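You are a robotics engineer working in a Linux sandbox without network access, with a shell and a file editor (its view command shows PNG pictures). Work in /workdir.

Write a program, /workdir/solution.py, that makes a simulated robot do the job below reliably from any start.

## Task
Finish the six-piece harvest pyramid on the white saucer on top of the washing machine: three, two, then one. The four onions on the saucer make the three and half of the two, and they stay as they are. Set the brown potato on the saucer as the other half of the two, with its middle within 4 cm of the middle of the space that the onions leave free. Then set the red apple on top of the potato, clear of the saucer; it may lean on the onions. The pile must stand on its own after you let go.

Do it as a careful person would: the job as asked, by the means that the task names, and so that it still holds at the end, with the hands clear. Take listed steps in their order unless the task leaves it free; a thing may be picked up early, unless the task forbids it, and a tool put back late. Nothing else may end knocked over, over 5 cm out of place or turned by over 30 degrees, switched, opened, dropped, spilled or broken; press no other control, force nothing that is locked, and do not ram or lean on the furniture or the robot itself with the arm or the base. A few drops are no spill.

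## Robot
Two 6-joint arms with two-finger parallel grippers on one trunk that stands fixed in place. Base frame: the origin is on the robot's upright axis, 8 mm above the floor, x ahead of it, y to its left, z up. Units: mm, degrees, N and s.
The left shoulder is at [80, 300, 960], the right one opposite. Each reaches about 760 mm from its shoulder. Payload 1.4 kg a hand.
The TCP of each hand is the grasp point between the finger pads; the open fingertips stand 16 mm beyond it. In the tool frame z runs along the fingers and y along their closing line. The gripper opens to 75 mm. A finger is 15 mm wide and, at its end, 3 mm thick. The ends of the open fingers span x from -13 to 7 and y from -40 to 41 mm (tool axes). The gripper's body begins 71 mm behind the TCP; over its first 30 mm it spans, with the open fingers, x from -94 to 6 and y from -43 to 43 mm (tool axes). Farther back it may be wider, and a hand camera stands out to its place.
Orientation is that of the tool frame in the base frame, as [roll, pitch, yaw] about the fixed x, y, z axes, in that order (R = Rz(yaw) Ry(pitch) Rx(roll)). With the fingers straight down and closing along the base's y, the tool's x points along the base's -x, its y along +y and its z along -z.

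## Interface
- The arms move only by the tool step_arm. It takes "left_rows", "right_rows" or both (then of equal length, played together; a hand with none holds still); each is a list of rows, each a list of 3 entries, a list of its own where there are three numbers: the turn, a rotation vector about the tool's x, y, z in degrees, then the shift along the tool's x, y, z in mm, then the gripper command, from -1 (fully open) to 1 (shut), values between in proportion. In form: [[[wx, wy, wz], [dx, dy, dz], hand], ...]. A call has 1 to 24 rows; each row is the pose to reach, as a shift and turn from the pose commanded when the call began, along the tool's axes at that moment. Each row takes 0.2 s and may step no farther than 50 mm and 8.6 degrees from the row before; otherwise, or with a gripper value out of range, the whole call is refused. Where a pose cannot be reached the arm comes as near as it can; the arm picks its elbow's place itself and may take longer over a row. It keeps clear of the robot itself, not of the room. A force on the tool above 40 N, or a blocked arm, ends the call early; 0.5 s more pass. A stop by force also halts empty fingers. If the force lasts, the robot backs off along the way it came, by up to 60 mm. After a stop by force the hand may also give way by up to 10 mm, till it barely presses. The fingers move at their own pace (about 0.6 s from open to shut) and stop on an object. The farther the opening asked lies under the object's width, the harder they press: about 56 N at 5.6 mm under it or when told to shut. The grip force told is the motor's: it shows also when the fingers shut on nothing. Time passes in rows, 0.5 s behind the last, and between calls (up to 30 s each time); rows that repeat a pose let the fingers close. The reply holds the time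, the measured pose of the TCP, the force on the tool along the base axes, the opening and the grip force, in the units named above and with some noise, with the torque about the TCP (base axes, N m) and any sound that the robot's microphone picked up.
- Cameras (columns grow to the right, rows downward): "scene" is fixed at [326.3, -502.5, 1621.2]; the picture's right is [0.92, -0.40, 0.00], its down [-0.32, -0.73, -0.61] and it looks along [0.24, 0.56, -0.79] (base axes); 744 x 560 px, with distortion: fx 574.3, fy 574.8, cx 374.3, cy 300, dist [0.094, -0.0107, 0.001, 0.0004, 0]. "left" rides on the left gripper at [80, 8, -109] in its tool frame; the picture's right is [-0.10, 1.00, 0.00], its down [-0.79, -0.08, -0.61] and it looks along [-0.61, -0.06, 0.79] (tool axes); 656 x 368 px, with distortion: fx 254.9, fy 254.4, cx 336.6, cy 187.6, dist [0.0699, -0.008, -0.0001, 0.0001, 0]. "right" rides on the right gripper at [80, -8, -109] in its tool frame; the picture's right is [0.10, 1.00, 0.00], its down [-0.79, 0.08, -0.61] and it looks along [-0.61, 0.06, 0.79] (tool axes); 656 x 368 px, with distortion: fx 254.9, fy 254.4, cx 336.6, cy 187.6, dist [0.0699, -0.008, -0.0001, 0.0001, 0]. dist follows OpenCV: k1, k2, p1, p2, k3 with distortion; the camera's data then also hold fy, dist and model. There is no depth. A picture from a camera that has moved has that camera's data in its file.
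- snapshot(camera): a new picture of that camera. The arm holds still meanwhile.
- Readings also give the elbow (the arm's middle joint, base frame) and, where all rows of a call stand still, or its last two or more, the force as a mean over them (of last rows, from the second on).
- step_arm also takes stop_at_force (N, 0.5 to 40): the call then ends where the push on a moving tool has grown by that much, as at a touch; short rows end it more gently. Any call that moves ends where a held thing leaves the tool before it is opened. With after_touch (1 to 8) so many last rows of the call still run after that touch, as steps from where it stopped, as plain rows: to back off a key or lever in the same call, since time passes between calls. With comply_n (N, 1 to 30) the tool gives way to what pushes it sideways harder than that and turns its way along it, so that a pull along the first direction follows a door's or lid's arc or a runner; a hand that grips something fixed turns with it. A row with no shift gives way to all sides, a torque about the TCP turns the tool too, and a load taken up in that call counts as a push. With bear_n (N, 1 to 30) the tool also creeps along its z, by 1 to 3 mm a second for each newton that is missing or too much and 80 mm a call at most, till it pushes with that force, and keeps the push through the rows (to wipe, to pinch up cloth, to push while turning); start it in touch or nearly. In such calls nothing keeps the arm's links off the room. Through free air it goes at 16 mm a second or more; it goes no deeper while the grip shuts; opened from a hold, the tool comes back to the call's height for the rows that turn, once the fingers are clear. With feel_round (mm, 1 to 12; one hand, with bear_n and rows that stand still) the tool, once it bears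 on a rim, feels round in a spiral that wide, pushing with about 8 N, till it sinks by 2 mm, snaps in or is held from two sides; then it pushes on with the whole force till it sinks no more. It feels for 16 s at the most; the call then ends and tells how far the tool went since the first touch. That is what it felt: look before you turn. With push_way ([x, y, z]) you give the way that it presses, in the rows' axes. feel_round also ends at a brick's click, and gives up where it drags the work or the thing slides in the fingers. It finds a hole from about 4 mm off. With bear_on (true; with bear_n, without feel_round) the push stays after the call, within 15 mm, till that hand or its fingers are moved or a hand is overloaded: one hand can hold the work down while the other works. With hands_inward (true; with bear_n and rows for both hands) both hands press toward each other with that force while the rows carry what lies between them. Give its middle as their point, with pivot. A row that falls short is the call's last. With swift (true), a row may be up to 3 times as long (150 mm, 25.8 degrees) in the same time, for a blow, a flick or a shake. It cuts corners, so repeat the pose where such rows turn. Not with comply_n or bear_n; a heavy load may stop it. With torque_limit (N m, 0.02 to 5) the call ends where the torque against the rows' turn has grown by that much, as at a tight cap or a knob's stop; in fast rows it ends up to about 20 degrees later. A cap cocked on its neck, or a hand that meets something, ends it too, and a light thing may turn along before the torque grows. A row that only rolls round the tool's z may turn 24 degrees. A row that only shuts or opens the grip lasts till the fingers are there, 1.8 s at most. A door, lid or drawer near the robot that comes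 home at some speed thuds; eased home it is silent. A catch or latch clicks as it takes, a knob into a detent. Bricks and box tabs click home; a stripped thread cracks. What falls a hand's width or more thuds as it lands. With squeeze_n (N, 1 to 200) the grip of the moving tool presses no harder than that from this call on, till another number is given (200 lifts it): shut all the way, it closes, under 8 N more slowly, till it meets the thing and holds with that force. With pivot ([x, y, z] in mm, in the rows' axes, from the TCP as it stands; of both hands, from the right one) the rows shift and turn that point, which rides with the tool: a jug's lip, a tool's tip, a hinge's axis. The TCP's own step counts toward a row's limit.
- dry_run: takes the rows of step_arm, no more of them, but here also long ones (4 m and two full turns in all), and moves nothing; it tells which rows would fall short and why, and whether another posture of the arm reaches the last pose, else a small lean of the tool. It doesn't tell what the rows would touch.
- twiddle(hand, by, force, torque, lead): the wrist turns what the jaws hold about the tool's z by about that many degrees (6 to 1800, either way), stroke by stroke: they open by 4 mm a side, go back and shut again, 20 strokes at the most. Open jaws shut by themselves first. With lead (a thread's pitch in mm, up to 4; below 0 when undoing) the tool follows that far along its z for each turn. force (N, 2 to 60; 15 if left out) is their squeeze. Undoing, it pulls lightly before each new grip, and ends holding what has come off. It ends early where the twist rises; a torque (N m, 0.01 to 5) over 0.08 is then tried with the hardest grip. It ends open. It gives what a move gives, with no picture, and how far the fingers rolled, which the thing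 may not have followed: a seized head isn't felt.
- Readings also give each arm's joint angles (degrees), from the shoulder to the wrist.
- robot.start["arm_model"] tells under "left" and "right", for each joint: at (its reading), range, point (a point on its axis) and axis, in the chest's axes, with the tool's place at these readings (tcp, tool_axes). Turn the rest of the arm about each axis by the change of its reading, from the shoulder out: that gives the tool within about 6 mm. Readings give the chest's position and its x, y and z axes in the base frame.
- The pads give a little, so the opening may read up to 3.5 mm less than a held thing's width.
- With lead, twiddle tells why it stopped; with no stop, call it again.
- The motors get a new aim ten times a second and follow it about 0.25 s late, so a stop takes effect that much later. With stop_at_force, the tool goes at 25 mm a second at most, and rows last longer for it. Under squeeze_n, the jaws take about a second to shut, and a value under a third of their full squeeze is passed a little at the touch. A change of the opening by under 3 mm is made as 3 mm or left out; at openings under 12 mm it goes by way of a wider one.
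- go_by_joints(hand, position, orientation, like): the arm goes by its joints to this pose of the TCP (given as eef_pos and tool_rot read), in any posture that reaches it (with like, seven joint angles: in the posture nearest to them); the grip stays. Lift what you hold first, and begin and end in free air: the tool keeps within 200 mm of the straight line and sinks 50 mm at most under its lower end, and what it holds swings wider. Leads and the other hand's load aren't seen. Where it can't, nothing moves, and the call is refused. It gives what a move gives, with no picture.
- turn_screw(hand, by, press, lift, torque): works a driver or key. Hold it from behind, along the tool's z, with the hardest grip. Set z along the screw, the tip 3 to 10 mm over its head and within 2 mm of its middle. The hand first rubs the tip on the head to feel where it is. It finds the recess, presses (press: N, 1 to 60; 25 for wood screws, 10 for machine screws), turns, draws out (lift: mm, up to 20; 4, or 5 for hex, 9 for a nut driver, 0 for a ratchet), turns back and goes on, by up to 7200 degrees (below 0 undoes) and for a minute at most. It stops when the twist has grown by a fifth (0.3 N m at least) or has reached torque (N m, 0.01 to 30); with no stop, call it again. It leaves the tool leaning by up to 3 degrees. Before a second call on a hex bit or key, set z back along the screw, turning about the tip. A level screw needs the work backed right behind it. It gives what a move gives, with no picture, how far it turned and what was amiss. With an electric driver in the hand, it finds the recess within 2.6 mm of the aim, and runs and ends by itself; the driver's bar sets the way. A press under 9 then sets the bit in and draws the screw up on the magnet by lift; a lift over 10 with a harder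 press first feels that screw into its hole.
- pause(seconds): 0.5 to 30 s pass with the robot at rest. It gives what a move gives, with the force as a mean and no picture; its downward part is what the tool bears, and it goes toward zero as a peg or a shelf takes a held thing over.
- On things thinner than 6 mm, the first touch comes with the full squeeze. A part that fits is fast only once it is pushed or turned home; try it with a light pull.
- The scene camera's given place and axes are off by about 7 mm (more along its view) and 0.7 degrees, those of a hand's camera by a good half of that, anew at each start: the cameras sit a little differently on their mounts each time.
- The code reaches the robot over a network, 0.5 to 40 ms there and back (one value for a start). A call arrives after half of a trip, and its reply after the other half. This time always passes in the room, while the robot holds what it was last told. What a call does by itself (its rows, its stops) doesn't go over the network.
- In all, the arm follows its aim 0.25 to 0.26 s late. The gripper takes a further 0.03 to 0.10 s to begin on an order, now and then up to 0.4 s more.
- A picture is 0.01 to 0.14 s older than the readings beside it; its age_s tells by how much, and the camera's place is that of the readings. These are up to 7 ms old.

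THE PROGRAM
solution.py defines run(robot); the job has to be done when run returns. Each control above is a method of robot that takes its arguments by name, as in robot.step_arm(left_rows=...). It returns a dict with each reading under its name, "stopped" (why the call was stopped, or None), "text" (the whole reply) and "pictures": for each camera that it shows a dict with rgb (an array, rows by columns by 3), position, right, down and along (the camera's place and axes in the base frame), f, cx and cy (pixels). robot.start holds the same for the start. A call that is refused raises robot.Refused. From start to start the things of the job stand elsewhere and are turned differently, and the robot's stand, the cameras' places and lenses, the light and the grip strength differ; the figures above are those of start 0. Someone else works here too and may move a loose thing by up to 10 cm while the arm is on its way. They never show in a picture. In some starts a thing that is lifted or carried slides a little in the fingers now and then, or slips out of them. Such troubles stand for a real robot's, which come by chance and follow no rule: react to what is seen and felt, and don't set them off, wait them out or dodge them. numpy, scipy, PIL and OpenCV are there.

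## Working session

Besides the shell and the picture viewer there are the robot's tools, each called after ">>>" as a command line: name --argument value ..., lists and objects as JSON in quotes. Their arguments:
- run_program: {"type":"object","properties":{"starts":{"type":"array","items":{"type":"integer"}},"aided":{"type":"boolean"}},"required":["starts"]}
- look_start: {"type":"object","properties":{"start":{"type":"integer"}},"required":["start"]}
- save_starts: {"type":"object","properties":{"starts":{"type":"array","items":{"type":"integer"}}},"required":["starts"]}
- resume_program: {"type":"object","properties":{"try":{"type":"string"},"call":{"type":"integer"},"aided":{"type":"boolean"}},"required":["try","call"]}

Start 0 reads:
t: 0.0
left_eef_pos: [399.2, 300.5, 884.9]
left_tool_rot: [-179.5, 0.5, -180.0]
left_contact_force: [-0.1, -0.9, 0.6]
left_wrist_torque: [0.01, 0.0, 0.03]
left_finger_gap: 75.0
left_grasp_force: 0.0
left_joint angles: [-0.3, 26.7, 0.0, 93.2, 59.5, 89.5, -0.3]
left_elbow: [199.0, 301.0, 1196.1]
right_eef_pos: [397.9, -303.5, 884.5]
right_tool_rot: [-179.5, 0.2, -180.0]
right_contact_force: [-0.5, -0.4, -0.2]
right_wrist_torque: [-0.03, 0.01, 0.01]
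right_finger_gap: 75.0
right_grasp_force: 0.0
right_joint angles: [-0.3, 26.8, 0.0, 93.3, 59.7, 90.5, -0.3]
right_elbow: [199.2, -301.0, 1195.8]
chest position: [-0.1, 0.2, 959.9]
chest axes: [[1.0, 0.0, 0.0], [0.0, 1.0, 0.0], [0.0, 0.0, 1.0]]
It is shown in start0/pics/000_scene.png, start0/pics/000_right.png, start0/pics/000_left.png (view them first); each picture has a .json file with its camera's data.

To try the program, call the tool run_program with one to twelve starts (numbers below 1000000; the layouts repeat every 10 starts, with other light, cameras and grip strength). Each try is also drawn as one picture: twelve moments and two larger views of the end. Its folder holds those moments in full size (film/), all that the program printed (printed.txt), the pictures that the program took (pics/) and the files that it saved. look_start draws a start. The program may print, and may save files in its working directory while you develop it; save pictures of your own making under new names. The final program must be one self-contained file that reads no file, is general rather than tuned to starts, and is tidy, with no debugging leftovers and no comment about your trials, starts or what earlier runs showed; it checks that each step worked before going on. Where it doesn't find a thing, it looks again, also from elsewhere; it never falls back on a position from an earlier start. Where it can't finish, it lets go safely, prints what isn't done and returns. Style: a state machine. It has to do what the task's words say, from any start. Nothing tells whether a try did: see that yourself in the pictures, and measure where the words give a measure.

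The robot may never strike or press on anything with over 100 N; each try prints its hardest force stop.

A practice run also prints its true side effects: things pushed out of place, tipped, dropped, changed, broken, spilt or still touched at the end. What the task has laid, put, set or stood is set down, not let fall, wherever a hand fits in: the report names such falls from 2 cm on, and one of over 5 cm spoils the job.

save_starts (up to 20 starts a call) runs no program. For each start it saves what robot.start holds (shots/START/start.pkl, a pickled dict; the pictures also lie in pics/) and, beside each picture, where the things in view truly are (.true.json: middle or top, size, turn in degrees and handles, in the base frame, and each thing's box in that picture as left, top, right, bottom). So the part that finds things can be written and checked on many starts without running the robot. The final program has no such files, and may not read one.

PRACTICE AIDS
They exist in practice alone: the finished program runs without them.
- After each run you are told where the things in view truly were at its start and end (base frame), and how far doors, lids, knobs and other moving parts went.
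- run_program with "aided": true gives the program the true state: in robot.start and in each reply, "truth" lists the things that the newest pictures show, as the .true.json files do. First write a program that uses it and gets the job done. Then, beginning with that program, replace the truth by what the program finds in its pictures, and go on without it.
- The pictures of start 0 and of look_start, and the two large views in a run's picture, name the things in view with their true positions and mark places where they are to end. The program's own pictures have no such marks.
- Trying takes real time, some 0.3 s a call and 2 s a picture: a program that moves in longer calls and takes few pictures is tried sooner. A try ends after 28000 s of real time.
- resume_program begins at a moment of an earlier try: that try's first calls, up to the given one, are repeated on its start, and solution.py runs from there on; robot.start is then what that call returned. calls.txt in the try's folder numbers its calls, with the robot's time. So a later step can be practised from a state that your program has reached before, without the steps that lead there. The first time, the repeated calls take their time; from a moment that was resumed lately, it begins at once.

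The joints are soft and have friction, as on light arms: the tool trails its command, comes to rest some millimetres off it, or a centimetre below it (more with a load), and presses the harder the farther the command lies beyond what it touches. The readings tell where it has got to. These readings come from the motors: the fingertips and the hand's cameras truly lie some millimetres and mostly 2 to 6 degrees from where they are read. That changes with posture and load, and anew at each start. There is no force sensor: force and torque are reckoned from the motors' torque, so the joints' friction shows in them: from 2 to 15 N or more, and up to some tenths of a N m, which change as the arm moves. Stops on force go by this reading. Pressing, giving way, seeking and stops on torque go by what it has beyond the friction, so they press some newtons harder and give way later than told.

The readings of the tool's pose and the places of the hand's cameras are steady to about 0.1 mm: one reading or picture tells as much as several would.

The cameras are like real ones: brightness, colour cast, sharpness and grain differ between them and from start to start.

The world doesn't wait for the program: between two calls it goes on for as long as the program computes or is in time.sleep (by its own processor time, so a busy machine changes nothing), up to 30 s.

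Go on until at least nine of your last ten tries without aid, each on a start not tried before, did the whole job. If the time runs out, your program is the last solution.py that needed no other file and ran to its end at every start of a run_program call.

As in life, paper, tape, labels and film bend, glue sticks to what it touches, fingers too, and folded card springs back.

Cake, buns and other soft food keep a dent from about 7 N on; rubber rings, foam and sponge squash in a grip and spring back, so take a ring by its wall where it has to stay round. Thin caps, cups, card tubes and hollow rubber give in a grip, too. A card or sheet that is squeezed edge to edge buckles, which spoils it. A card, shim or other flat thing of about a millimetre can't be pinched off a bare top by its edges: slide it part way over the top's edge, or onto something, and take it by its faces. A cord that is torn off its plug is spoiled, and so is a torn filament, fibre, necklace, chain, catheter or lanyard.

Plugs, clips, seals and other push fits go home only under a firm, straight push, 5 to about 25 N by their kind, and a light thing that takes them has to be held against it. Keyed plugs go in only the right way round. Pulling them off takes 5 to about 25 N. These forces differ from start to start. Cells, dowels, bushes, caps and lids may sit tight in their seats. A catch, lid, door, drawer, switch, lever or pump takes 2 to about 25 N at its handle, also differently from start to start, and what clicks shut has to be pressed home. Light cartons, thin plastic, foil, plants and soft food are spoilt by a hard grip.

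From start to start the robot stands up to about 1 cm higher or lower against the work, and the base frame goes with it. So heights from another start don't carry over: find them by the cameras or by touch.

```bash
cd /workdir; ls -laR . | head -50; cat start0/pics/*.json; nproc; python3 -c "import cv2, scipy, numpy; print(cv2.__version__, scipy.__version__, numpy.__version__)"
```

```text
.:
total 16
drwxr-xr-x  4 agent agent 4096 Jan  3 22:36 .
drwxr-xr-x 22 root  root  4096 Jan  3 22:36 ..
drwxr-xr-x  2 agent agent 4096 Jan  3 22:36 pics
drwxr-xr-x  3 agent agent 4096 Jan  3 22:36 start0

./pics:
total 8
drwxr-xr-x 2 agent agent 4096 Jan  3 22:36 .
drwxr-xr-x 4 agent agent 4096 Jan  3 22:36 ..

./start0:
total 12
drwxr-xr-x 3 agent agent 4096 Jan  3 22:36 .
drwxr-xr-x 4 agent agent 4096 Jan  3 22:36 ..
drwxr-xr-x 2 agent agent 4096 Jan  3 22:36 pics

./start0/pics:
total 1228
drwxr-xr-x 2 agent agent   4096 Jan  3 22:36 .
drwxr-xr-x 3 agent agent   4096 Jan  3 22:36 ..
-rw-r--r-- 1 agent agent    274 Jan  1  1970 000_left.json
-rw-r--r-- 1 agent agent 329219 Jan  1  1970 000_left.png
-rw-r--r-- 1 agent agent    273 Jan  1  1970 000_right.json
-rw-r--r-- 1 agent agent 348035 Jan  1  1970 000_right.png
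-rw-r--r-- 1 agent agent    272 Jan  1  1970 000_scene.json
-rw-r--r-- 1 agent agent 554899 Jan  1  1970 000_scene.png
{"position": [318.3, 309.6, 994.0], "right": [0.0962, 0.9953, -0.0062], "down": [0.782, -0.0718, 0.6191], "along": [0.6157, -0.0644, -0.7853], "f": 254.9, "cx": 336.6, "cy": 187.6, "fy": 254.4, "dist": [0.0699, -0.008, -0.0001, 0.0001, 0], "model": "radial", "age_s": 0.068}{"position": [317.6, -311.5, 993.2], "right": [-0.098, 0.9952, -0.0077], "down": [0.7854, 0.0821, 0.6135], "along": [0.6113, 0.054, -0.7896], "f": 254.9, "cx": 336.6, "cy": 187.6, "fy": 254.4, "dist": [0.0699, -0.008, -0.0001, 0.0001, 0], "model": "radial", "age_s": 0.079}{"position": [326.3, -502.5, 1621.2], "right": [0.9171, -0.3988, 0.0], "down": [-0.3156, -0.7257, -0.6113], "along": [0.2438, 0.5606, -0.7914], "f": 574.3, "cx": 374.3, "cy": 300.0, "fy": 574.8, "dist": [0.094, -0.0107, 0.001, 0.0004, 0], "model": "radial", "age_s": 0.08}2
4.12.0 1.16.1 2.3.5
```

View /workdir/start0/pics/000_scene.png

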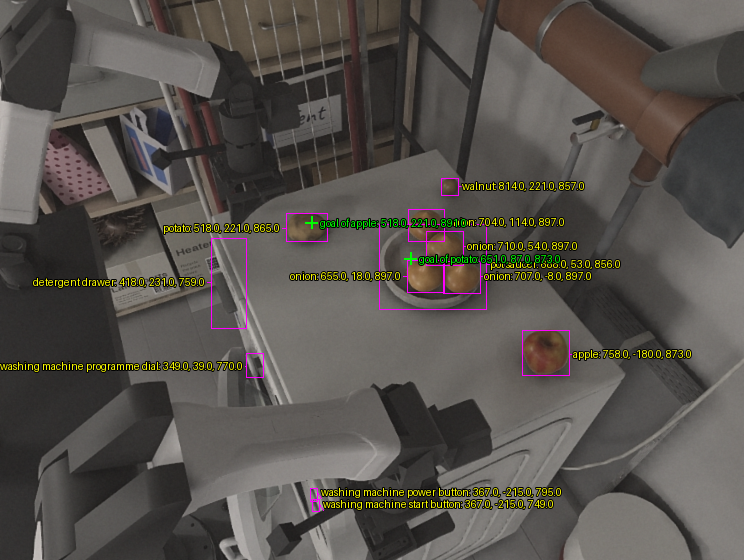

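View /workdir/start0/pics/000_right.png

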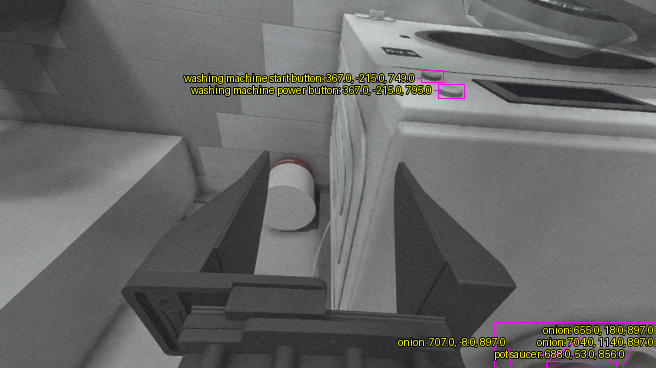

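View /workdir/start0/pics/000_left.png

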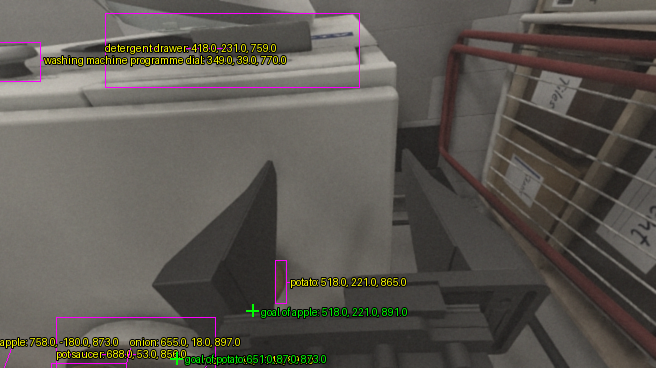

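>>> save_starts --starts '[0,1,2,3,4,5,6,7,8,9,10,11,12,13,14,15,16,17,18,19]'

```text
shots/0: start.pkl, pics/000_scene.true.json, pics/000_right.true.json, pics/000_left.true.json
shots/1: start.pkl, pics/000_scene.true.json, pics/000_right.true.json, pics/000_left.true.json
shots/2: start.pkl, pics/000_scene.true.json, pics/000_right.true.json, pics/000_left.true.json
shots/3: start.pkl, pics/000_scene.true.json, pics/000_right.true.json, pics/000_left.true.json
shots/4: start.pkl, pics/000_scene.true.json, pics/000_right.true.json, pics/000_left.true.json
shots/5: start.pkl, pics/000_scene.true.json, pics/000_right.true.json, pics/000_left.true.json
shots/6: start.pkl, pics/000_scene.true.json, pics/000_right.true.json, pics/000_left.true.json
shots/7: start.pkl, pics/000_scene.true.json, pics/000_right.true.json, pics/000_left.true.json
shots/8: start.pkl, pics/000_scene.true.json, pics/000_right.true.json, pics/000_left.true.json
shots/9: start.pkl, pics/000_scene.true.json, pics/000_right.true.json, pics/000_left.true.json
shots/10: start.pkl, pics/000_scene.true.json, pics/000_right.true.json, pics/000_left.true.json
shots/11: start.pkl, pics/000_scene.true.json, pics/000_right.true.json, pics/000_left.true.json
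shots/12: start.pkl, pics/000_scene.true.json, pics/000_right.true.json, pics/000_left.true.json
shots/13: start.pkl, pics/000_scene.true.json, pics/000_right.true.json, pics/000_left.true.json
shots/14: start.pkl, pics/000_scene.true.json, pics/000_right.true.json, pics/000_left.true.json
shots/15: start.pkl, pics/000_scene.true.json, pics/000_right.true.json, pics/000_left.true.json
shots/16: start.pkl, pics/000_scene.true.json, pics/000_right.true.json, pics/000_left.true.json
shots/17: start.pkl, pics/000_scene.true.json, pics/000_right.true.json, pics/000_left.true.json
shots/18: start.pkl, pics/000_scene.true.json, pics/000_right.true.json, pics/000_left.true.json
shots/19: start.pkl, pics/000_scene.true.json, pics/000_right.true.json, pics/000_left.true.json
```

```bash
cd /workdir; ls shots shots/0 shots/0/pics; cat shots/0/pics/*scene*.true.json; python3 -c "
import pickle
d=pickle.load(open('shots/0/start.pkl','rb'))
for k,v in d.items():
    if k!='pictures': print(k,v)
for k,v in d['pictures'].items(): print(k,{a:(b if a!='rgb' else b.shape) for a,b in v.items()})
"
```

```text
shots:
0
1
10
11
12
13
14
15
16
17
18
19
2
3
4
5
6
7
8
9

shots/0:
pics
start.pkl

shots/0/pics:
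000_left.json
000_left.png
000_left.true.json
000_right.json
000_right.png
000_right.true.json
000_scene.json
000_scene.png
000_scene.true.json
{"time_s": 0.0, "things": [{"name": "potato", "centre": [518.0, 221.0, 865.0], "size": [73.0, 52.0, 46.0], "yaw": -22.0, "tilt": 0, "foot_top_z": [842.0, 888.0], "box": [286, 213, 327, 241]}, {"name": "pot saucer", "centre": [688.0, 53.0, 856.0], "size": [184.0, 184.0, 28.0], "yaw": 1.0, "tilt": 0, "foot_top_z": [842.0, 870.0], "box": [379, 224, 486, 309]}, {"name": "apple", "centre": [758.0, -180.0, 873.0], "size": [68.0, 68.0, 62.0], "yaw": 121.0, "tilt": 0, "foot_top_z": [842.0, 904.0], "box": [522, 330, 569, 375]}, {"name": "washing machine power button", "centre": [367.0, -215.0, 795.0], "handles": [[364.0, -215.0, 795.0]], "moves": "slides", "axis": [1.0, 0.03, 0.0], "now": -0.0, "shut_open": [0.0, 3.0], "box": [310, 488, 317, 501]}, {"name": "detergent drawer", "centre": [418.0, 231.0, 759.0], "handles": [[340.0, 229.0, 746.0]], "moves": "slides", "axis": [-1.0, -0.03, 0.0], "now": 0.0, "shut_open": [0.0, 140.0], "box": [211, 238, 246, 328]}, {"name": "washing machine start button", "centre": [367.0, -215.0, 749.0], "handles": [[364.0, -215.0, 749.0]], "moves": "slides", "axis": [1.0, 0.03, 0.0], "now": -0.0, "shut_open": [0.0, 3.0], "box": [312, 499, 319, 511]}, {"name": "washing machine programme dial", "centre": [349.0, 39.0, 770.0], "handles": [[346.0, 39.0, 770.0]], "moves": "turns", "axis": [1.0, 0.03, 0.0], "pivot": [363.0, 40.0, 770.0], "now": -0.0, "shut_open": [0.0, 240.0], "box": [246, 353, 263, 377]}, {"name": "onion", "centre": [704.0, 114.0, 897.0], "size": [60.0, 60.0, 54.0], "yaw": 1.0, "tilt": 0, "foot_top_z": [870.0, 924.0], "box": [408, 209, 444, 241]}, {"name": "onion", "centre": [655.0, 18.0, 897.0], "size":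 [60.0, 60.0, 54.0], "yaw": 1.0, "tilt": 0, "foot_top_z": [870.0, 924.0], "box": [407, 260, 444, 292]}, {"name": "onion", "centre": [710.0, 54.0, 897.0], "size": [60.0, 60.0, 54.0], "yaw": 1.0, "tilt": 0, "foot_top_z": [870.0, 924.0], "box": [426, 231, 463, 265]}, {"name": "walnut", "centre": [814.0, 221.0, 857.0], "size": [36.0, 32.0, 31.0], "yaw": 1.0, "tilt": 0, "foot_top_z": [842.0, 873.0], "box": [441, 178, 458, 195]}, {"name": "onion", "centre": [707.0, -8.0, 897.0], "size": [60.0, 60.0, 54.0], "yaw": 1.0, "tilt": 0, "foot_top_z": [870.0, 924.0], "box": [443, 261, 480, 293]}]}stopped None
text t: 0.0
left_eef_pos: [399.2, 300.5, 884.9]
left_tool_rot: [-179.5, 0.5, -180.0]
left_contact_force: [-0.1, -0.9, 0.6]
left_wrist_torque: [0.01, 0.0, 0.03]
left_finger_gap: 75.0
left_grasp_force: 0.0
left_joint angles: [-0.3, 26.7, 0.0, 93.2, 59.5, 89.5, -0.3]
left_elbow: [199.0, 301.0, 1196.1]
right_eef_pos: [397.9, -303.5, 884.5]
right_tool_rot: [-179.5, 0.2, -180.0]
right_contact_force: [-0.5, -0.4, -0.2]
right_wrist_torque: [-0.03, 0.01, 0.01]
right_finger_gap: 75.0
right_grasp_force: 0.0
right_joint angles: [-0.3, 26.8, 0.0, 93.3, 59.7, 90.5, -0.3]
right_elbow: [199.2, -301.0, 1195.8]
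chest position: [-0.1, 0.2, 959.9]
chest axes: [[1.0, 0.0, 0.0], [0.0, 1.0, 0.0], [0.0, 0.0, 1.0]]
t 0.0
left_eef_pos [399.2, 300.5, 884.9]
left_tool_rot [-179.5, 0.5, -180.0]
left_contact_force [-0.1, -0.9, 0.6]
left_wrist_torque [0.01, 0.0, 0.03]
left_finger_gap 75.0
left_grasp_force 0.0
left_joint angles [-0.3, 26.7, 0.0, 93.2, 59.5, 89.5, -0.3]
left_elbow [199.0, 301.0, 1196.1]
right_eef_pos [397.9, -303.5, 884.5]
right_tool_rot [-179.5, 0.2, -180.0]
right_contact_force [-0.5, -0.4, -0.2]
right_wrist_torque [-0.03, 0.01, 0.01]
right_finger_gap 75.0
right_grasp_force 0.0
right_joint angles [-0.3, 26.8, 0.0, 93.3, 59.7, 90.5, -0.3]
right_elbow [199.2, -301.0, 1195.8]
chest position [-0.1, 0.2, 959.9]
chest axes [[1.0, 0.0, 0.0], [0.0, 1.0, 0.0], [0.0, 0.0, 1.0]]
arm_model {'left': {'at': [-0.27, 26.72, 0.0, 93.21, 59.53, 89.54, -0.25], 'range': [[-148.0, 173.0], [-88.0, 118.0], [0.0, 0.0], [2.0, 175.0], [-88.0, 88.0], [2.0, 178.0], [-118.0, 118.0]], 'point': [[60.0, 300.0, -40.9], [80.0, 300.1, 0.0], [80.0, 300.1, 0.0], [198.7, 300.6, 235.8], [441.0, 301.8, 165.5], [481.2, 302.0, 91.9], [442.0, 301.5, 56.2]], 'axis': [[0.0, 0.0, -1.0], [-0.0047, 1.0, 0.0], [0.0, 0.0, 0.0], [-0.0047, 1.0, 0.0], [-0.0047, 1.0, 0.0], [0.9999, 0.0047, 0.0094], [-0.0095, 0.008, 0.9999]], 'slides': [False, False, False, False, False, False, False], 'tcp': [399.2, 300.4, -75.2], 'tool_axes': [[-1.0, -0.0002, -0.0094], [-0.0002, 1.0, -0.008], [0.0095, -0.008, -0.9999]]}, 'right': {'at': [-0.32, 26.81, 0.0, 93.3, 59.67, 90.49, -0.28], 'range': [[-148.0, 173.0], [-88.0, 118.0], [0.0, 0.0], [2.0, 175.0], [-88.0, 88.0], [2.0, 178.0], [-118.0, 118.0]], 'point': [[60.0, -300.0, -40.9], [80.0, -300.1, 0.0], [80.0, -300.1, 0.0], [199.1, -300.7, 235.6], [441.1, -302.1, 164.6], [480.9, -302.3, 90.8], [441.5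, -302.4, 55.3]], 'axis': [[0.0, 0.0, 1.0], [0.0055, 1.0, 0.0], [0.0, 0.0, 0.0], [0.0055, 1.0, 0.0], [0.0055, 1.0, 0.0], [-1.0, 0.0055, -0.0038], [0.0037, -0.0085, -1.0]], 'slides': [False, False, False, False, False, False, False], 'tcp': [398.0, -303.5, -75.8], 'tool_axes': [[-1.0, 0.0006, -0.0037], [0.0006, 1.0, -0.0085], [0.0037, -0.0085, -1.0]]}}
scene {'position': array([ 326.3, -502.5, 1621.2]), 'right': array([ 0.9171, -0.3988,  0.    ]), 'down': array([-0.3156, -0.7257, -0.6113]), 'along': array([ 0.2438,  0.5606, -0.7914]), 'f': 574.3, 'cx': 374.3, 'cy': 300.0, 'fy': 574.8, 'dist': array([ 0.094 , -0.0107,  0.001 ,  0.0004,  0.    ]), 'model': 'radial', 'age_s': 0.08, 'rgb': (560, 744, 3)}
right {'position': array([ 317.6, -311.5,  993.2]), 'right': array([-0.098 ,  0.9952, -0.0077]), 'down': array([0.7854, 0.0821, 0.6135]), 'along': array([ 0.6113,  0.054 , -0.7896]), 'f': 254.9, 'cx': 336.6, 'cy': 187.6, 'fy': 254.4, 'dist': array([ 0.0699, -0.008 , -0.0001,  0.0001,  0.    ]), 'model': 'radial', 'age_s': 0.079, 'rgb': (368, 656, 3)}
left {'position': array([318.3, 309.6, 994. ]), 'right': array([ 0.0962,  0.9953, -0.0062]), 'down': array([ 0.782 , -0.0718,  0.6191]), 'along': array([ 0.6157, -0.0644, -0.7853]), 'f': 254.9, 'cx': 336.6, 'cy': 187.6, 'fy': 254.4, 'dist': array([ 0.0699, -0.008 , -0.0001,  0.0001,  0.    ]), 'model': 'radial', 'age_s': 0.068, 'rgb': (368, 656, 3)}
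```

```bash
cd /workdir; cat > show_truth.py <<'E'
import json,glob,pickle
for s in range(20):
    seen={}
    print('---',s)
    d=pickle.load(open(f'shots/{s}/start.pkl','rb'))
    p=d['pictures']['scene']
    print('  cam',p['position'],p['along'],p['f'],p['rgb'].shape, d['pictures']['left']['f'],d['pictures']['left']['rgb'].shape, d['left_eef_pos'],d['right_eef_pos'])
    for c in ('scene','left','right'):
        for t in json.load(open(f'shots/{s}/pics/000_{c}.true.json'))['things']:
            if 'size' in t: seen[(t['name'],tuple(t['centre']))]=t
    for k in sorted(seen):
        t=seen[k]; print('  ',t['name'],t['centre'],t['size'],t['yaw'],t['tilt'],t['foot_top_z'])
E
python3 show_truth.py
python3 -c "
from PIL import Image
for n,ss in enumerate([range(0,6),range(6,12),range(12,18)]):
    W=Image.new('RGB',(744*3,560*2))
    for i,s in enumerate(ss):
        W.paste(Image.open(f'shots/{s}/pics/000_scene.png'),(744*(i%3),560*(i//3)))
    W.save(f'pics/m{n}.png')
"
```

```text
--- 0
  cam [ 326.3 -502.5 1621.2] [ 0.2438  0.5606 -0.7914] 574.3 (560, 744, 3) 254.9 (368, 656, 3) [399.2, 300.5, 884.9] [397.9, -303.5, 884.5]
   apple [758.0, -180.0, 873.0] [68.0, 68.0, 62.0] 121.0 0 [842.0, 904.0]
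   onion [655.0, 18.0, 897.0] [60.0, 60.0, 54.0] 1.0 0 [870.0, 924.0]
   onion [704.0, 114.0, 897.0] [60.0, 60.0, 54.0] 1.0 0 [870.0, 924.0]
   onion [707.0, -8.0, 897.0] [60.0, 60.0, 54.0] 1.0 0 [870.0, 924.0]
   onion [710.0, 54.0, 897.0] [60.0, 60.0, 54.0] 1.0 0 [870.0, 924.0]
   pot saucer [688.0, 53.0, 856.0] [184.0, 184.0, 28.0] 1.0 0 [842.0, 870.0]
   potato [518.0, 221.0, 865.0] [73.0, 52.0, 46.0] -22.0 0 [842.0, 888.0]
   walnut [814.0, 221.0, 857.0] [36.0, 32.0, 31.0] 1.0 0 [842.0, 873.0]
--- 1
  cam [ 845.1 -982.8 1634.2] [-0.228   0.8331 -0.504 ] 784.8 (560, 744, 3) 254.9 (368, 656, 3) [398.3, 303.2, 886.4] [397.9, -300.2, 885.4]
   apple [667.0, -155.0, 881.0] [68.0, 68.0, 62.0] -34.0 0 [850.0, 912.0]
   onion [698.0, 34.0, 905.0] [60.0, 60.0, 54.0] 5.0 0 [878.0, 932.0]
   onion [742.0, 133.0, 905.0] [60.0, 60.0, 54.0] 5.0 0 [878.0, 932.0]
   onion [751.0, 72.0, 905.0] [60.0, 60.0, 54.0] 5.0 0 [878.0, 932.0]
   pot saucer [729.0, 70.0, 864.0] [184.0, 184.0, 28.0] 5.0 0 [850.0, 878.0]
   potato [586.0, 294.0, 873.0] [73.0, 52.0, 46.0] -26.0 0 [850.0, 896.0]
--- 2
  cam [ 335.7 -466.1 1675.2] [ 0.3137  0.5736 -0.7567] 728.7 (560, 744, 3) 254.9 (368, 656, 3) [395.1, 301.5, 889.6] [398.3, -300.4, 885.5]
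   apple [694.0, -234.0, 890.0] [68.0, 68.0, 62.0] 1.0 0 [859.0, 921.0]
   onion [584.0, -40.0, 914.0] [60.0, 60.0, 54.0] 6.0 0 [887.0, 941.0]
   onion [626.0, 60.0, 914.0] [60.0, 60.0, 54.0] 6.0 0 [887.0, 941.0]
   onion [636.0, 0.0, 914.0] [60.0, 60.0, 54.0] 6.0 0 [887.0, 941.0]
   onion [639.0, -61.0, 914.0] [60.0, 60.0, 54.0] 6.0 0 [887.0, 941.0]
   pot saucer [615.0, -2.0, 873.0] [184.0, 184.0, 28.0] 6.0 0 [859.0, 887.0]
   potato [654.0, 238.0, 882.0] [73.0, 52.0, 46.0] -75.0 0 [859.0, 905.0]
   walnut [726.0, 176.0, 874.0] [36.0, 32.0, 31.0] 6.0 0 [859.0, 890.0]
--- 3
  cam [ 835.4 -409.3 1578.9] [-0.5281  0.4889 -0.6943] 784.8 (560, 744, 3) 254.9 (368, 656, 3) [393.6, 296.8, 892.1] [396.2, -301.9, 884.2]
   apple [542.0, -165.0, 889.0] [68.0, 68.0, 62.0] 4.0 0 [858.0, 920.0]
   onion [495.0, -4.0, 913.0] [60.0, 60.0, 54.0] 3.0 0 [886.0, 940.0]
   onion [542.0, 94.0, 913.0] [60.0, 60.0, 54.0] 3.0 0 [886.0, 940.0]
   onion [549.0, -28.0, 913.0] [60.0, 60.0, 54.0] 3.0 0 [886.0, 940.0]
   onion [549.0, 33.0, 913.0] [60.0, 60.0, 54.0] 3.0 0 [886.0, 940.0]
   pot saucer [527.0, 32.0, 872.0] [184.0, 184.0, 28.0] 3.0 0 [858.0, 886.0]
   potato [513.0, 184.0, 881.0] [73.0, 52.0, 46.0] -48.0 0 [858.0, 904.0]
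   walnut [648.0, 204.0, 873.0] [36.0, 32.0, 31.0] 3.0 0 [858.0, 889.0]
--- 4
  cam [1016.3 -506.  1494.8] [-0.5179  0.6152 -0.5944] 784.8 (560, 744, 3) 254.9 (368, 656, 3) [397.4, 299.2, 884.7] [393.3, -302.0, 884.6]
   apple [751.0, -129.0, 873.0] [68.0, 68.0, 62.0] 103.0 0 [842.0, 904.0]
   onion [630.0, 37.0, 897.0] [60.0, 60.0, 54.0] 6.0 0 [870.0, 924.0]
   onion [672.0, 137.0, 897.0] [60.0, 60.0, 54.0] 6.0 0 [870.0, 924.0]
   onion [682.0, 77.0, 897.0] [60.0, 60.0, 54.0] 6.0 0 [870.0, 924.0]
   onion [685.0, 16.0, 897.0] [60.0, 60.0, 54.0] 6.0 0 [870.0, 924.0]
   pot saucer [660.0, 74.0, 856.0] [184.0, 184.0, 28.0] 6.0 0 [842.0, 870.0]
   potato [631.0, 272.0, 865.0] [73.0, 52.0, 46.0] 45.0 0 [842.0, 888.0]
   walnut [772.0, 252.0, 858.0] [36.0, 32.0, 31.0] 6.0 0 [842.0, 873.0]
--- 5
  cam [ 270.1  570.1 1544.9] [ 0.3148 -0.6618 -0.6804] 543.0 (560, 744, 3) 254.9 (368, 656, 3) [398.0, 300.7, 885.4] [399.3, -303.4, 884.4]
   apple [631.0, -276.0, 882.0] [68.0, 68.0, 62.0] 29.0 0 [851.0, 913.0]
   onion [622.0, -60.0, 906.0] [60.0, 60.0, 54.0] 2.0 0 [879.0, 933.0]
   onion [671.0, 36.0, 906.0] [60.0, 60.0, 54.0] 2.0 0 [879.0, 933.0]
   onion [674.0, -85.0, 906.0] [60.0, 60.0, 54.0] 2.0 0 [879.0, 933.0]
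   onion [677.0, -24.0, 906.0] [60.0, 60.0, 54.0] 2.0 0 [879.0, 933.0]
   pot saucer [655.0, -25.0, 865.0] [184.0, 184.0, 28.0] 2.0 0 [851.0, 879.0]
   potato [651.0, 202.0, 874.0] [73.0, 52.0, 46.0] 179.0 0 [851.0, 897.0]
   walnut [780.0, 143.0, 867.0] [36.0, 32.0, 31.0] 2.0 0 [851.0, 882.0]
--- 6
  cam [ 771.3 -624.6 1435.6] [-0.4262  0.7236 -0.5429] 784.8 (560, 744, 3) 254.9 (368, 656, 3) [397.2, 302.8, 885.3] [306.3, -299.6, 884.2]
   apple [417.0, -284.0, 872.0] [68.0, 68.0, 62.0] 127.0 0 [841.0, 903.0]
   onion [484.0, -64.0, 896.0] [60.0, 60.0, 54.0] -5.0 0 [869.0, 923.0]
   onion [534.0, -96.0, 896.0] [60.0, 60.0, 54.0] -5.0 0 [869.0, 923.0]
   onion [543.0, -35.0, 896.0] [60.0, 60.0, 54.0] -5.0 0 [869.0, 923.0]
   onion [545.0, 26.0, 896.0] [60.0, 60.0, 54.0] -5.0 0 [869.0, 923.0]
   pot saucer [522.0, -33.0, 855.0] [184.0, 184.0, 28.0] -5.0 0 [841.0, 869.0]
   potato [585.0, 197.0, 864.0] [73.0, 52.0, 46.0] 12.0 0 [841.0, 887.0]
   walnut [666.0, 119.0, 856.0] [36.0, 32.0, 31.0] -5.0 0 [841.0, 872.0]
--- 7
  cam [ 300.9  580.  1545. ] [ 0.2119 -0.7081 -0.6736] 531.0 (560, 744, 3) 254.9 (368, 656, 3) [399.7, 298.3, 885.6] [397.9, -300.1, 884.6]
   apple [642.0, -326.0, 884.0] [68.0, 68.0, 62.0] 163.0 0 [853.0, 915.0]
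   onion [508.0, -195.0, 908.0] [60.0, 60.0, 54.0] -6.0 0 [881.0, 935.0]
   onion [557.0, -227.0, 908.0] [60.0, 60.0, 54.0] -6.0 0 [881.0, 935.0]
   onion [568.0, -167.0, 908.0] [60.0, 60.0, 54.0] -6.0 0 [881.0, 935.0]
   onion [570.0, -106.0, 908.0] [60.0, 60.0, 54.0] -6.0 0 [881.0, 935.0]
   pot saucer [546.0, -164.0, 867.0] [184.0, 184.0, 28.0] -6.0 0 [853.0, 881.0]
   potato [641.0, 107.0, 876.0] [73.0, 52.0, 46.0] -118.0 0 [853.0, 899.0]
   walnut [692.0, -13.0, 868.0] [36.0, 32.0, 31.0] -6.0 0 [853.0, 884.0]
--- 8
  cam [ 946.7 -614.8 1475. ] [-0.4471  0.7107 -0.5432] 784.8 (560, 744, 3) 254.9 (368, 656, 3) [396.8, 299.8, 884.8] [398.5, -302.0, 884.5]
   apple [729.0, -133.0, 876.0] [68.0, 68.0, 62.0] 106.0 0 [845.0, 907.0]
   onion [706.0, 62.0, 900.0] [60.0, 60.0, 54.0] 6.0 0 [873.0, 927.0]
   onion [748.0, 162.0, 900.0] [60.0, 60.0, 54.0] 6.0 0 [873.0, 927.0]
   onion [758.0, 102.0, 900.0] [60.0, 60.0, 54.0] 6.0 0 [873.0, 927.0]
   onion [761.0, 41.0, 900.0] [60.0, 60.0, 54.0] 6.0 0 [873.0, 927.0]
   pot saucer [736.0, 99.0, 859.0] [184.0, 184.0, 28.0] 6.0 0 [845.0, 873.0]
   potato [756.0, 345.0, 868.0] [73.0, 52.0, 46.0] -10.0 0 [845.0, 891.0]
--- 9
  cam [ 989.5  269.4 1518.9] [-0.6965 -0.2898 -0.6564] 691.6 (560, 744, 3) 254.9 (368, 656, 3) [397.4, 303.1, 886.0] [397.1, -300.5, 885.1]
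   apple [495.0, -128.0, 888.0] [68.0, 68.0, 62.0] 157.0 0 [857.0, 919.0]
   onion [517.0, 8.0, 912.0] [60.0, 60.0, 54.0] 1.0 0 [885.0, 939.0]
   onion [567.0, 104.0, 912.0] [60.0, 60.0, 54.0] 1.0 0 [885.0, 939.0]
   onion [570.0, -17.0, 912.0] [60.0, 60.0, 54.0] 1.0 0 [885.0, 939.0]
   onion [572.0, 44.0, 912.0] [60.0, 60.0, 54.0] 1.0 0 [885.0, 939.0]
   pot saucer [550.0, 43.0, 871.0] [184.0, 184.0, 28.0] 1.0 0 [857.0, 885.0]
   potato [453.0, 215.0, 880.0] [73.0, 52.0, 46.0] -114.0 0 [857.0, 903.0]
   walnut [676.0, 211.0, 872.0] [36.0, 32.0, 31.0] 1.0 0 [857.0, 888.0]
--- 10
  cam [1019.   282.2 1635. ] [-0.52   -0.3308 -0.7875] 715.9 (560, 744, 3) 254.9 (368, 656, 3) [399.5, 301.8, 886.5] [398.2, -297.3, 885.0]
   apple [758.0, -180.0, 890.0] [68.0, 68.0, 62.0] 121.0 0 [859.0, 921.0]
   onion [655.0, 18.0, 914.0] [60.0, 60.0, 54.0] 1.0 0 [887.0, 941.0]
   onion [704.0, 114.0, 914.0] [60.0, 60.0, 54.0] 1.0 0 [887.0, 941.0]
   onion [707.0, -8.0, 914.0] [60.0, 60.0, 54.0] 1.0 0 [887.0, 941.0]
   onion [710.0, 54.0, 914.0] [60.0, 60.0, 54.0] 1.0 0 [887.0, 941.0]
   pot saucer [688.0, 53.0, 873.0] [184.0, 184.0, 28.0] 1.0 0 [859.0, 887.0]
   potato [518.0, 221.0, 882.0] [73.0, 52.0, 46.0] -22.0 0 [859.0, 905.0]
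   walnut [814.0, 221.0, 874.0] [36.0, 32.0, 31.0] 1.0 0 [859.0, 890.0]
--- 11
  cam [1003.7 -461.9 1589.8] [-0.5212  0.5487 -0.6536] 784.8 (560, 744, 3) 254.9 (368, 656, 3) [398.5, 297.7, 885.7] [397.1, -302.9, 884.3]
   apple [667.0, -155.0, 876.0] [68.0, 68.0, 62.0] -34.0 0 [845.0, 907.0]
   onion [698.0, 34.0, 900.0] [60.0, 60.0, 54.0] 5.0 0 [873.0, 927.0]
   onion [742.0, 133.0, 900.0] [60.0, 60.0, 54.0] 5.0 0 [873.0, 927.0]
   onion [751.0, 72.0, 900.0] [60.0, 60.0, 54.0] 5.0 0 [873.0, 927.0]
   pot saucer [729.0, 70.0, 859.0] [184.0, 184.0, 28.0] 5.0 0 [845.0, 873.0]
   potato [586.0, 294.0, 868.0] [73.0, 52.0, 46.0] -26.0 0 [845.0, 891.0]
   walnut [845.0, 246.0, 860.0] [36.0, 32.0, 31.0] 5.0 0 [845.0, 876.0]
--- 12
  cam [ 242.4  487.6 1632.1] [ 0.3756 -0.5351 -0.7567] 543.8 (560, 744, 3) 254.9 (368, 656, 3) [394.2, 299.7, 889.9] [398.0, -300.7, 885.0]
   apple [694.0, -234.0, 883.0] [68.0, 68.0, 62.0] 1.0 0 [852.0, 914.0]
   onion [584.0, -40.0, 907.0] [60.0, 60.0, 54.0] 6.0 0 [880.0, 934.0]
   onion [626.0, 60.0, 907.0] [60.0, 60.0, 54.0] 6.0 0 [880.0, 934.0]
   onion [636.0, 0.0, 907.0] [60.0, 60.0, 54.0] 6.0 0 [880.0, 934.0]
   onion [639.0, -61.0, 907.0] [60.0, 60.0, 54.0] 6.0 0 [880.0, 934.0]
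   pot saucer [615.0, -2.0, 866.0] [184.0, 184.0, 28.0] 6.0 0 [852.0, 880.0]
   potato [654.0, 238.0, 875.0] [73.0, 52.0, 46.0] -75.0 0 [852.0, 898.0]
   walnut [726.0, 176.0, 868.0] [36.0, 32.0, 31.0] 6.0 0 [852.0, 883.0]
--- 13
  cam [1017.3  222.6 1489.6] [-0.7168 -0.2878 -0.6351] 750.6 (560, 744, 3) 254.9 (368, 656, 3) [393.8, 299.6, 891.8] [396.8, -299.5, 884.5]
   apple [542.0, -165.0, 874.0] [68.0, 68.0, 62.0] 4.0 0 [843.0, 905.0]
   onion [495.0, -4.0, 898.0] [60.0, 60.0, 54.0] 3.0 0 [871.0, 925.0]
   onion [542.0, 94.0, 898.0] [60.0, 60.0, 54.0] 3.0 0 [871.0, 925.0]
   onion [549.0, -28.0, 898.0] [60.0, 60.0, 54.0] 3.0 0 [871.0, 925.0]
   onion [549.0, 33.0, 898.0] [60.0, 60.0, 54.0] 3.0 0 [871.0, 925.0]
   pot saucer [527.0, 32.0, 857.0] [184.0, 184.0, 28.0] 3.0 0 [843.0, 871.0]
   potato [513.0, 184.0, 866.0] [73.0, 52.0, 46.0] -48.0 0 [843.0, 889.0]
   walnut [648.0, 204.0, 858.0] [36.0, 32.0, 31.0] 3.0 0 [843.0, 874.0]
--- 14
  cam [ 746.1  494.7 1679.4] [-0.2157 -0.5044 -0.8361] 637.2 (560, 744, 3) 254.9 (368, 656, 3) [398.1, 297.0, 885.1] [393.0, -297.7, 884.0]
   apple [751.0, -129.0, 872.0] [68.0, 68.0, 62.0] 103.0 0 [841.0, 903.0]
   onion [630.0, 37.0, 896.0] [60.0, 60.0, 54.0] 6.0 0 [869.0, 923.0]
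   onion [672.0, 137.0, 896.0] [60.0, 60.0, 54.0] 6.0 0 [869.0, 923.0]
   onion [682.0, 77.0, 896.0] [60.0, 60.0, 54.0] 6.0 0 [869.0, 923.0]
   onion [685.0, 16.0, 896.0] [60.0, 60.0, 54.0] 6.0 0 [869.0, 923.0]
   pot saucer [660.0, 74.0, 855.0] [184.0, 184.0, 28.0] 6.0 0 [841.0, 869.0]
   potato [631.0, 272.0, 864.0] [73.0, 52.0, 46.0] 45.0 0 [841.0, 887.0]
   walnut [772.0, 252.0, 856.0] [36.0, 32.0, 31.0] 6.0 0 [841.0, 872.0]
--- 15
  cam [  44.   558.2 1915.5] [ 0.3992 -0.4805 -0.7809] 784.8 (560, 744, 3) 254.9 (368, 656, 3) [397.5, 300.8, 885.0] [399.1, -299.2, 884.2]
   apple [631.0, -276.0, 875.0] [68.0, 68.0, 62.0] 29.0 0 [844.0, 906.0]
   onion [622.0, -60.0, 899.0] [60.0, 60.0, 54.0] 2.0 0 [872.0, 926.0]
   onion [671.0, 36.0, 899.0] [60.0, 60.0, 54.0] 2.0 0 [872.0, 926.0]
   onion [674.0, -85.0, 899.0] [60.0, 60.0, 54.0] 2.0 0 [872.0, 926.0]
   onion [677.0, -24.0, 899.0] [60.0, 60.0, 54.0] 2.0 0 [872.0, 926.0]
   pot saucer [655.0, -25.0, 858.0] [184.0, 184.0, 28.0] 2.0 0 [844.0, 872.0]
   potato [651.0, 202.0, 867.0] [73.0, 52.0, 46.0] 179.0 0 [844.0, 890.0]
   walnut [780.0, 143.0, 860.0] [36.0, 32.0, 31.0] 2.0 0 [844.0, 875.0]
--- 16
  cam [ 904.6  452.3 1485.6] [-0.5884 -0.5186 -0.6204] 601.5 (560, 744, 3) 254.9 (368, 656, 3) [396.8, 301.2, 885.3] [306.7, -298.1, 884.4]
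   apple [417.0, -284.0, 879.0] [68.0, 68.0, 62.0] 127.0 0 [848.0, 910.0]
   onion [484.0, -64.0, 903.0] [60.0, 60.0, 54.0] -5.0 0 [876.0, 930.0]
   onion [534.0, -96.0, 903.0] [60.0, 60.0, 54.0] -5.0 0 [876.0, 930.0]
   onion [543.0, -35.0, 903.0] [60.0, 60.0, 54.0] -5.0 0 [876.0, 930.0]
   onion [545.0, 26.0, 903.0] [60.0, 60.0, 54.0] -5.0 0 [876.0, 930.0]
   pot saucer [522.0, -33.0, 862.0] [184.0, 184.0, 28.0] -5.0 0 [848.0, 876.0]
   potato [585.0, 197.0, 871.0] [73.0, 52.0, 46.0] 12.0 0 [848.0, 894.0]
   walnut [666.0, 119.0, 863.0] [36.0, 32.0, 31.0] -5.0 0 [848.0, 879.0]
--- 17
  cam [ 864.8  571.7 1455.1] [-0.4536 -0.7083 -0.5409] 728.5 (560, 744, 3) 254.9 (368, 656, 3) [399.6, 298.4, 886.1] [398.0, -299.6, 885.1]
   apple [642.0, -326.0, 890.0] [68.0, 68.0, 62.0] 163.0 0 [859.0, 921.0]
   onion [508.0, -195.0, 914.0] [60.0, 60.0, 54.0] -6.0 0 [887.0, 941.0]
   onion [557.0, -227.0, 914.0] [60.0, 60.0, 54.0] -6.0 0 [887.0, 941.0]
   onion [568.0, -167.0, 914.0] [60.0, 60.0, 54.0] -6.0 0 [887.0, 941.0]
   onion [570.0, -106.0, 914.0] [60.0, 60.0, 54.0] -6.0 0 [887.0, 941.0]
   pot saucer [546.0, -164.0, 873.0] [184.0, 184.0, 28.0] -6.0 0 [859.0, 887.0]
   potato [641.0, 107.0, 882.0] [73.0, 52.0, 46.0] -118.0 0 [859.0, 905.0]
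   walnut [692.0, -13.0, 875.0] [36.0, 32.0, 31.0] -6.0 0 [859.0, 890.0]
--- 18
  cam [ 296.3  533.6 1677.9] [ 0.3912 -0.4807 -0.7848] 594.8 (560, 744, 3) 254.9 (368, 656, 3) [397.1, 297.5, 884.8] [398.7, -301.7, 884.8]
   apple [729.0, -133.0, 878.0] [68.0, 68.0, 62.0] 106.0 0 [847.0, 909.0]
   onion [706.0, 62.0, 902.0] [60.0, 60.0, 54.0] 6.0 0 [875.0, 929.0]
   onion [748.0, 162.0, 902.0] [60.0, 60.0, 54.0] 6.0 0 [875.0, 929.0]
   onion [758.0, 102.0, 902.0] [60.0, 60.0, 54.0] 6.0 0 [875.0, 929.0]
   onion [761.0, 41.0, 902.0] [60.0, 60.0, 54.0] 6.0 0 [875.0, 929.0]
   pot saucer [736.0, 99.0, 861.0] [184.0, 184.0, 28.0] 6.0 0 [847.0, 875.0]
   potato [756.0, 345.0, 870.0] [73.0, 52.0, 46.0] -10.0 0 [847.0, 893.0]
--- 19
  cam [ 981.9  302.7 1500.5] [-0.6927 -0.3268 -0.6429] 689.9 (560, 744, 3) 254.9 (368, 656, 3) [397.4, 303.2, 885.0] [397.3, -302.9, 884.2]
   apple [495.0, -128.0, 883.0] [68.0, 68.0, 62.0] 157.0 0 [852.0, 914.0]
   onion [517.0, 8.0, 907.0] [60.0, 60.0, 54.0] 1.0 0 [880.0, 934.0]
   onion [567.0, 104.0, 907.0] [60.0, 60.0, 54.0] 1.0 0 [880.0, 934.0]
   onion [570.0, -17.0, 907.0] [60.0, 60.0, 54.0] 1.0 0 [880.0, 934.0]
   onion [572.0, 44.0, 907.0] [60.0, 60.0, 54.0] 1.0 0 [880.0, 934.0]
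   pot saucer [550.0, 43.0, 866.0] [184.0, 184.0, 28.0] 1.0 0 [852.0, 880.0]
   potato [453.0, 215.0, 875.0] [73.0, 52.0, 46.0] -114.0 0 [852.0, 898.0]
   walnut [676.0, 211.0, 867.0] [36.0, 32.0, 31.0] 1.0 0 [852.0, 883.0]
```

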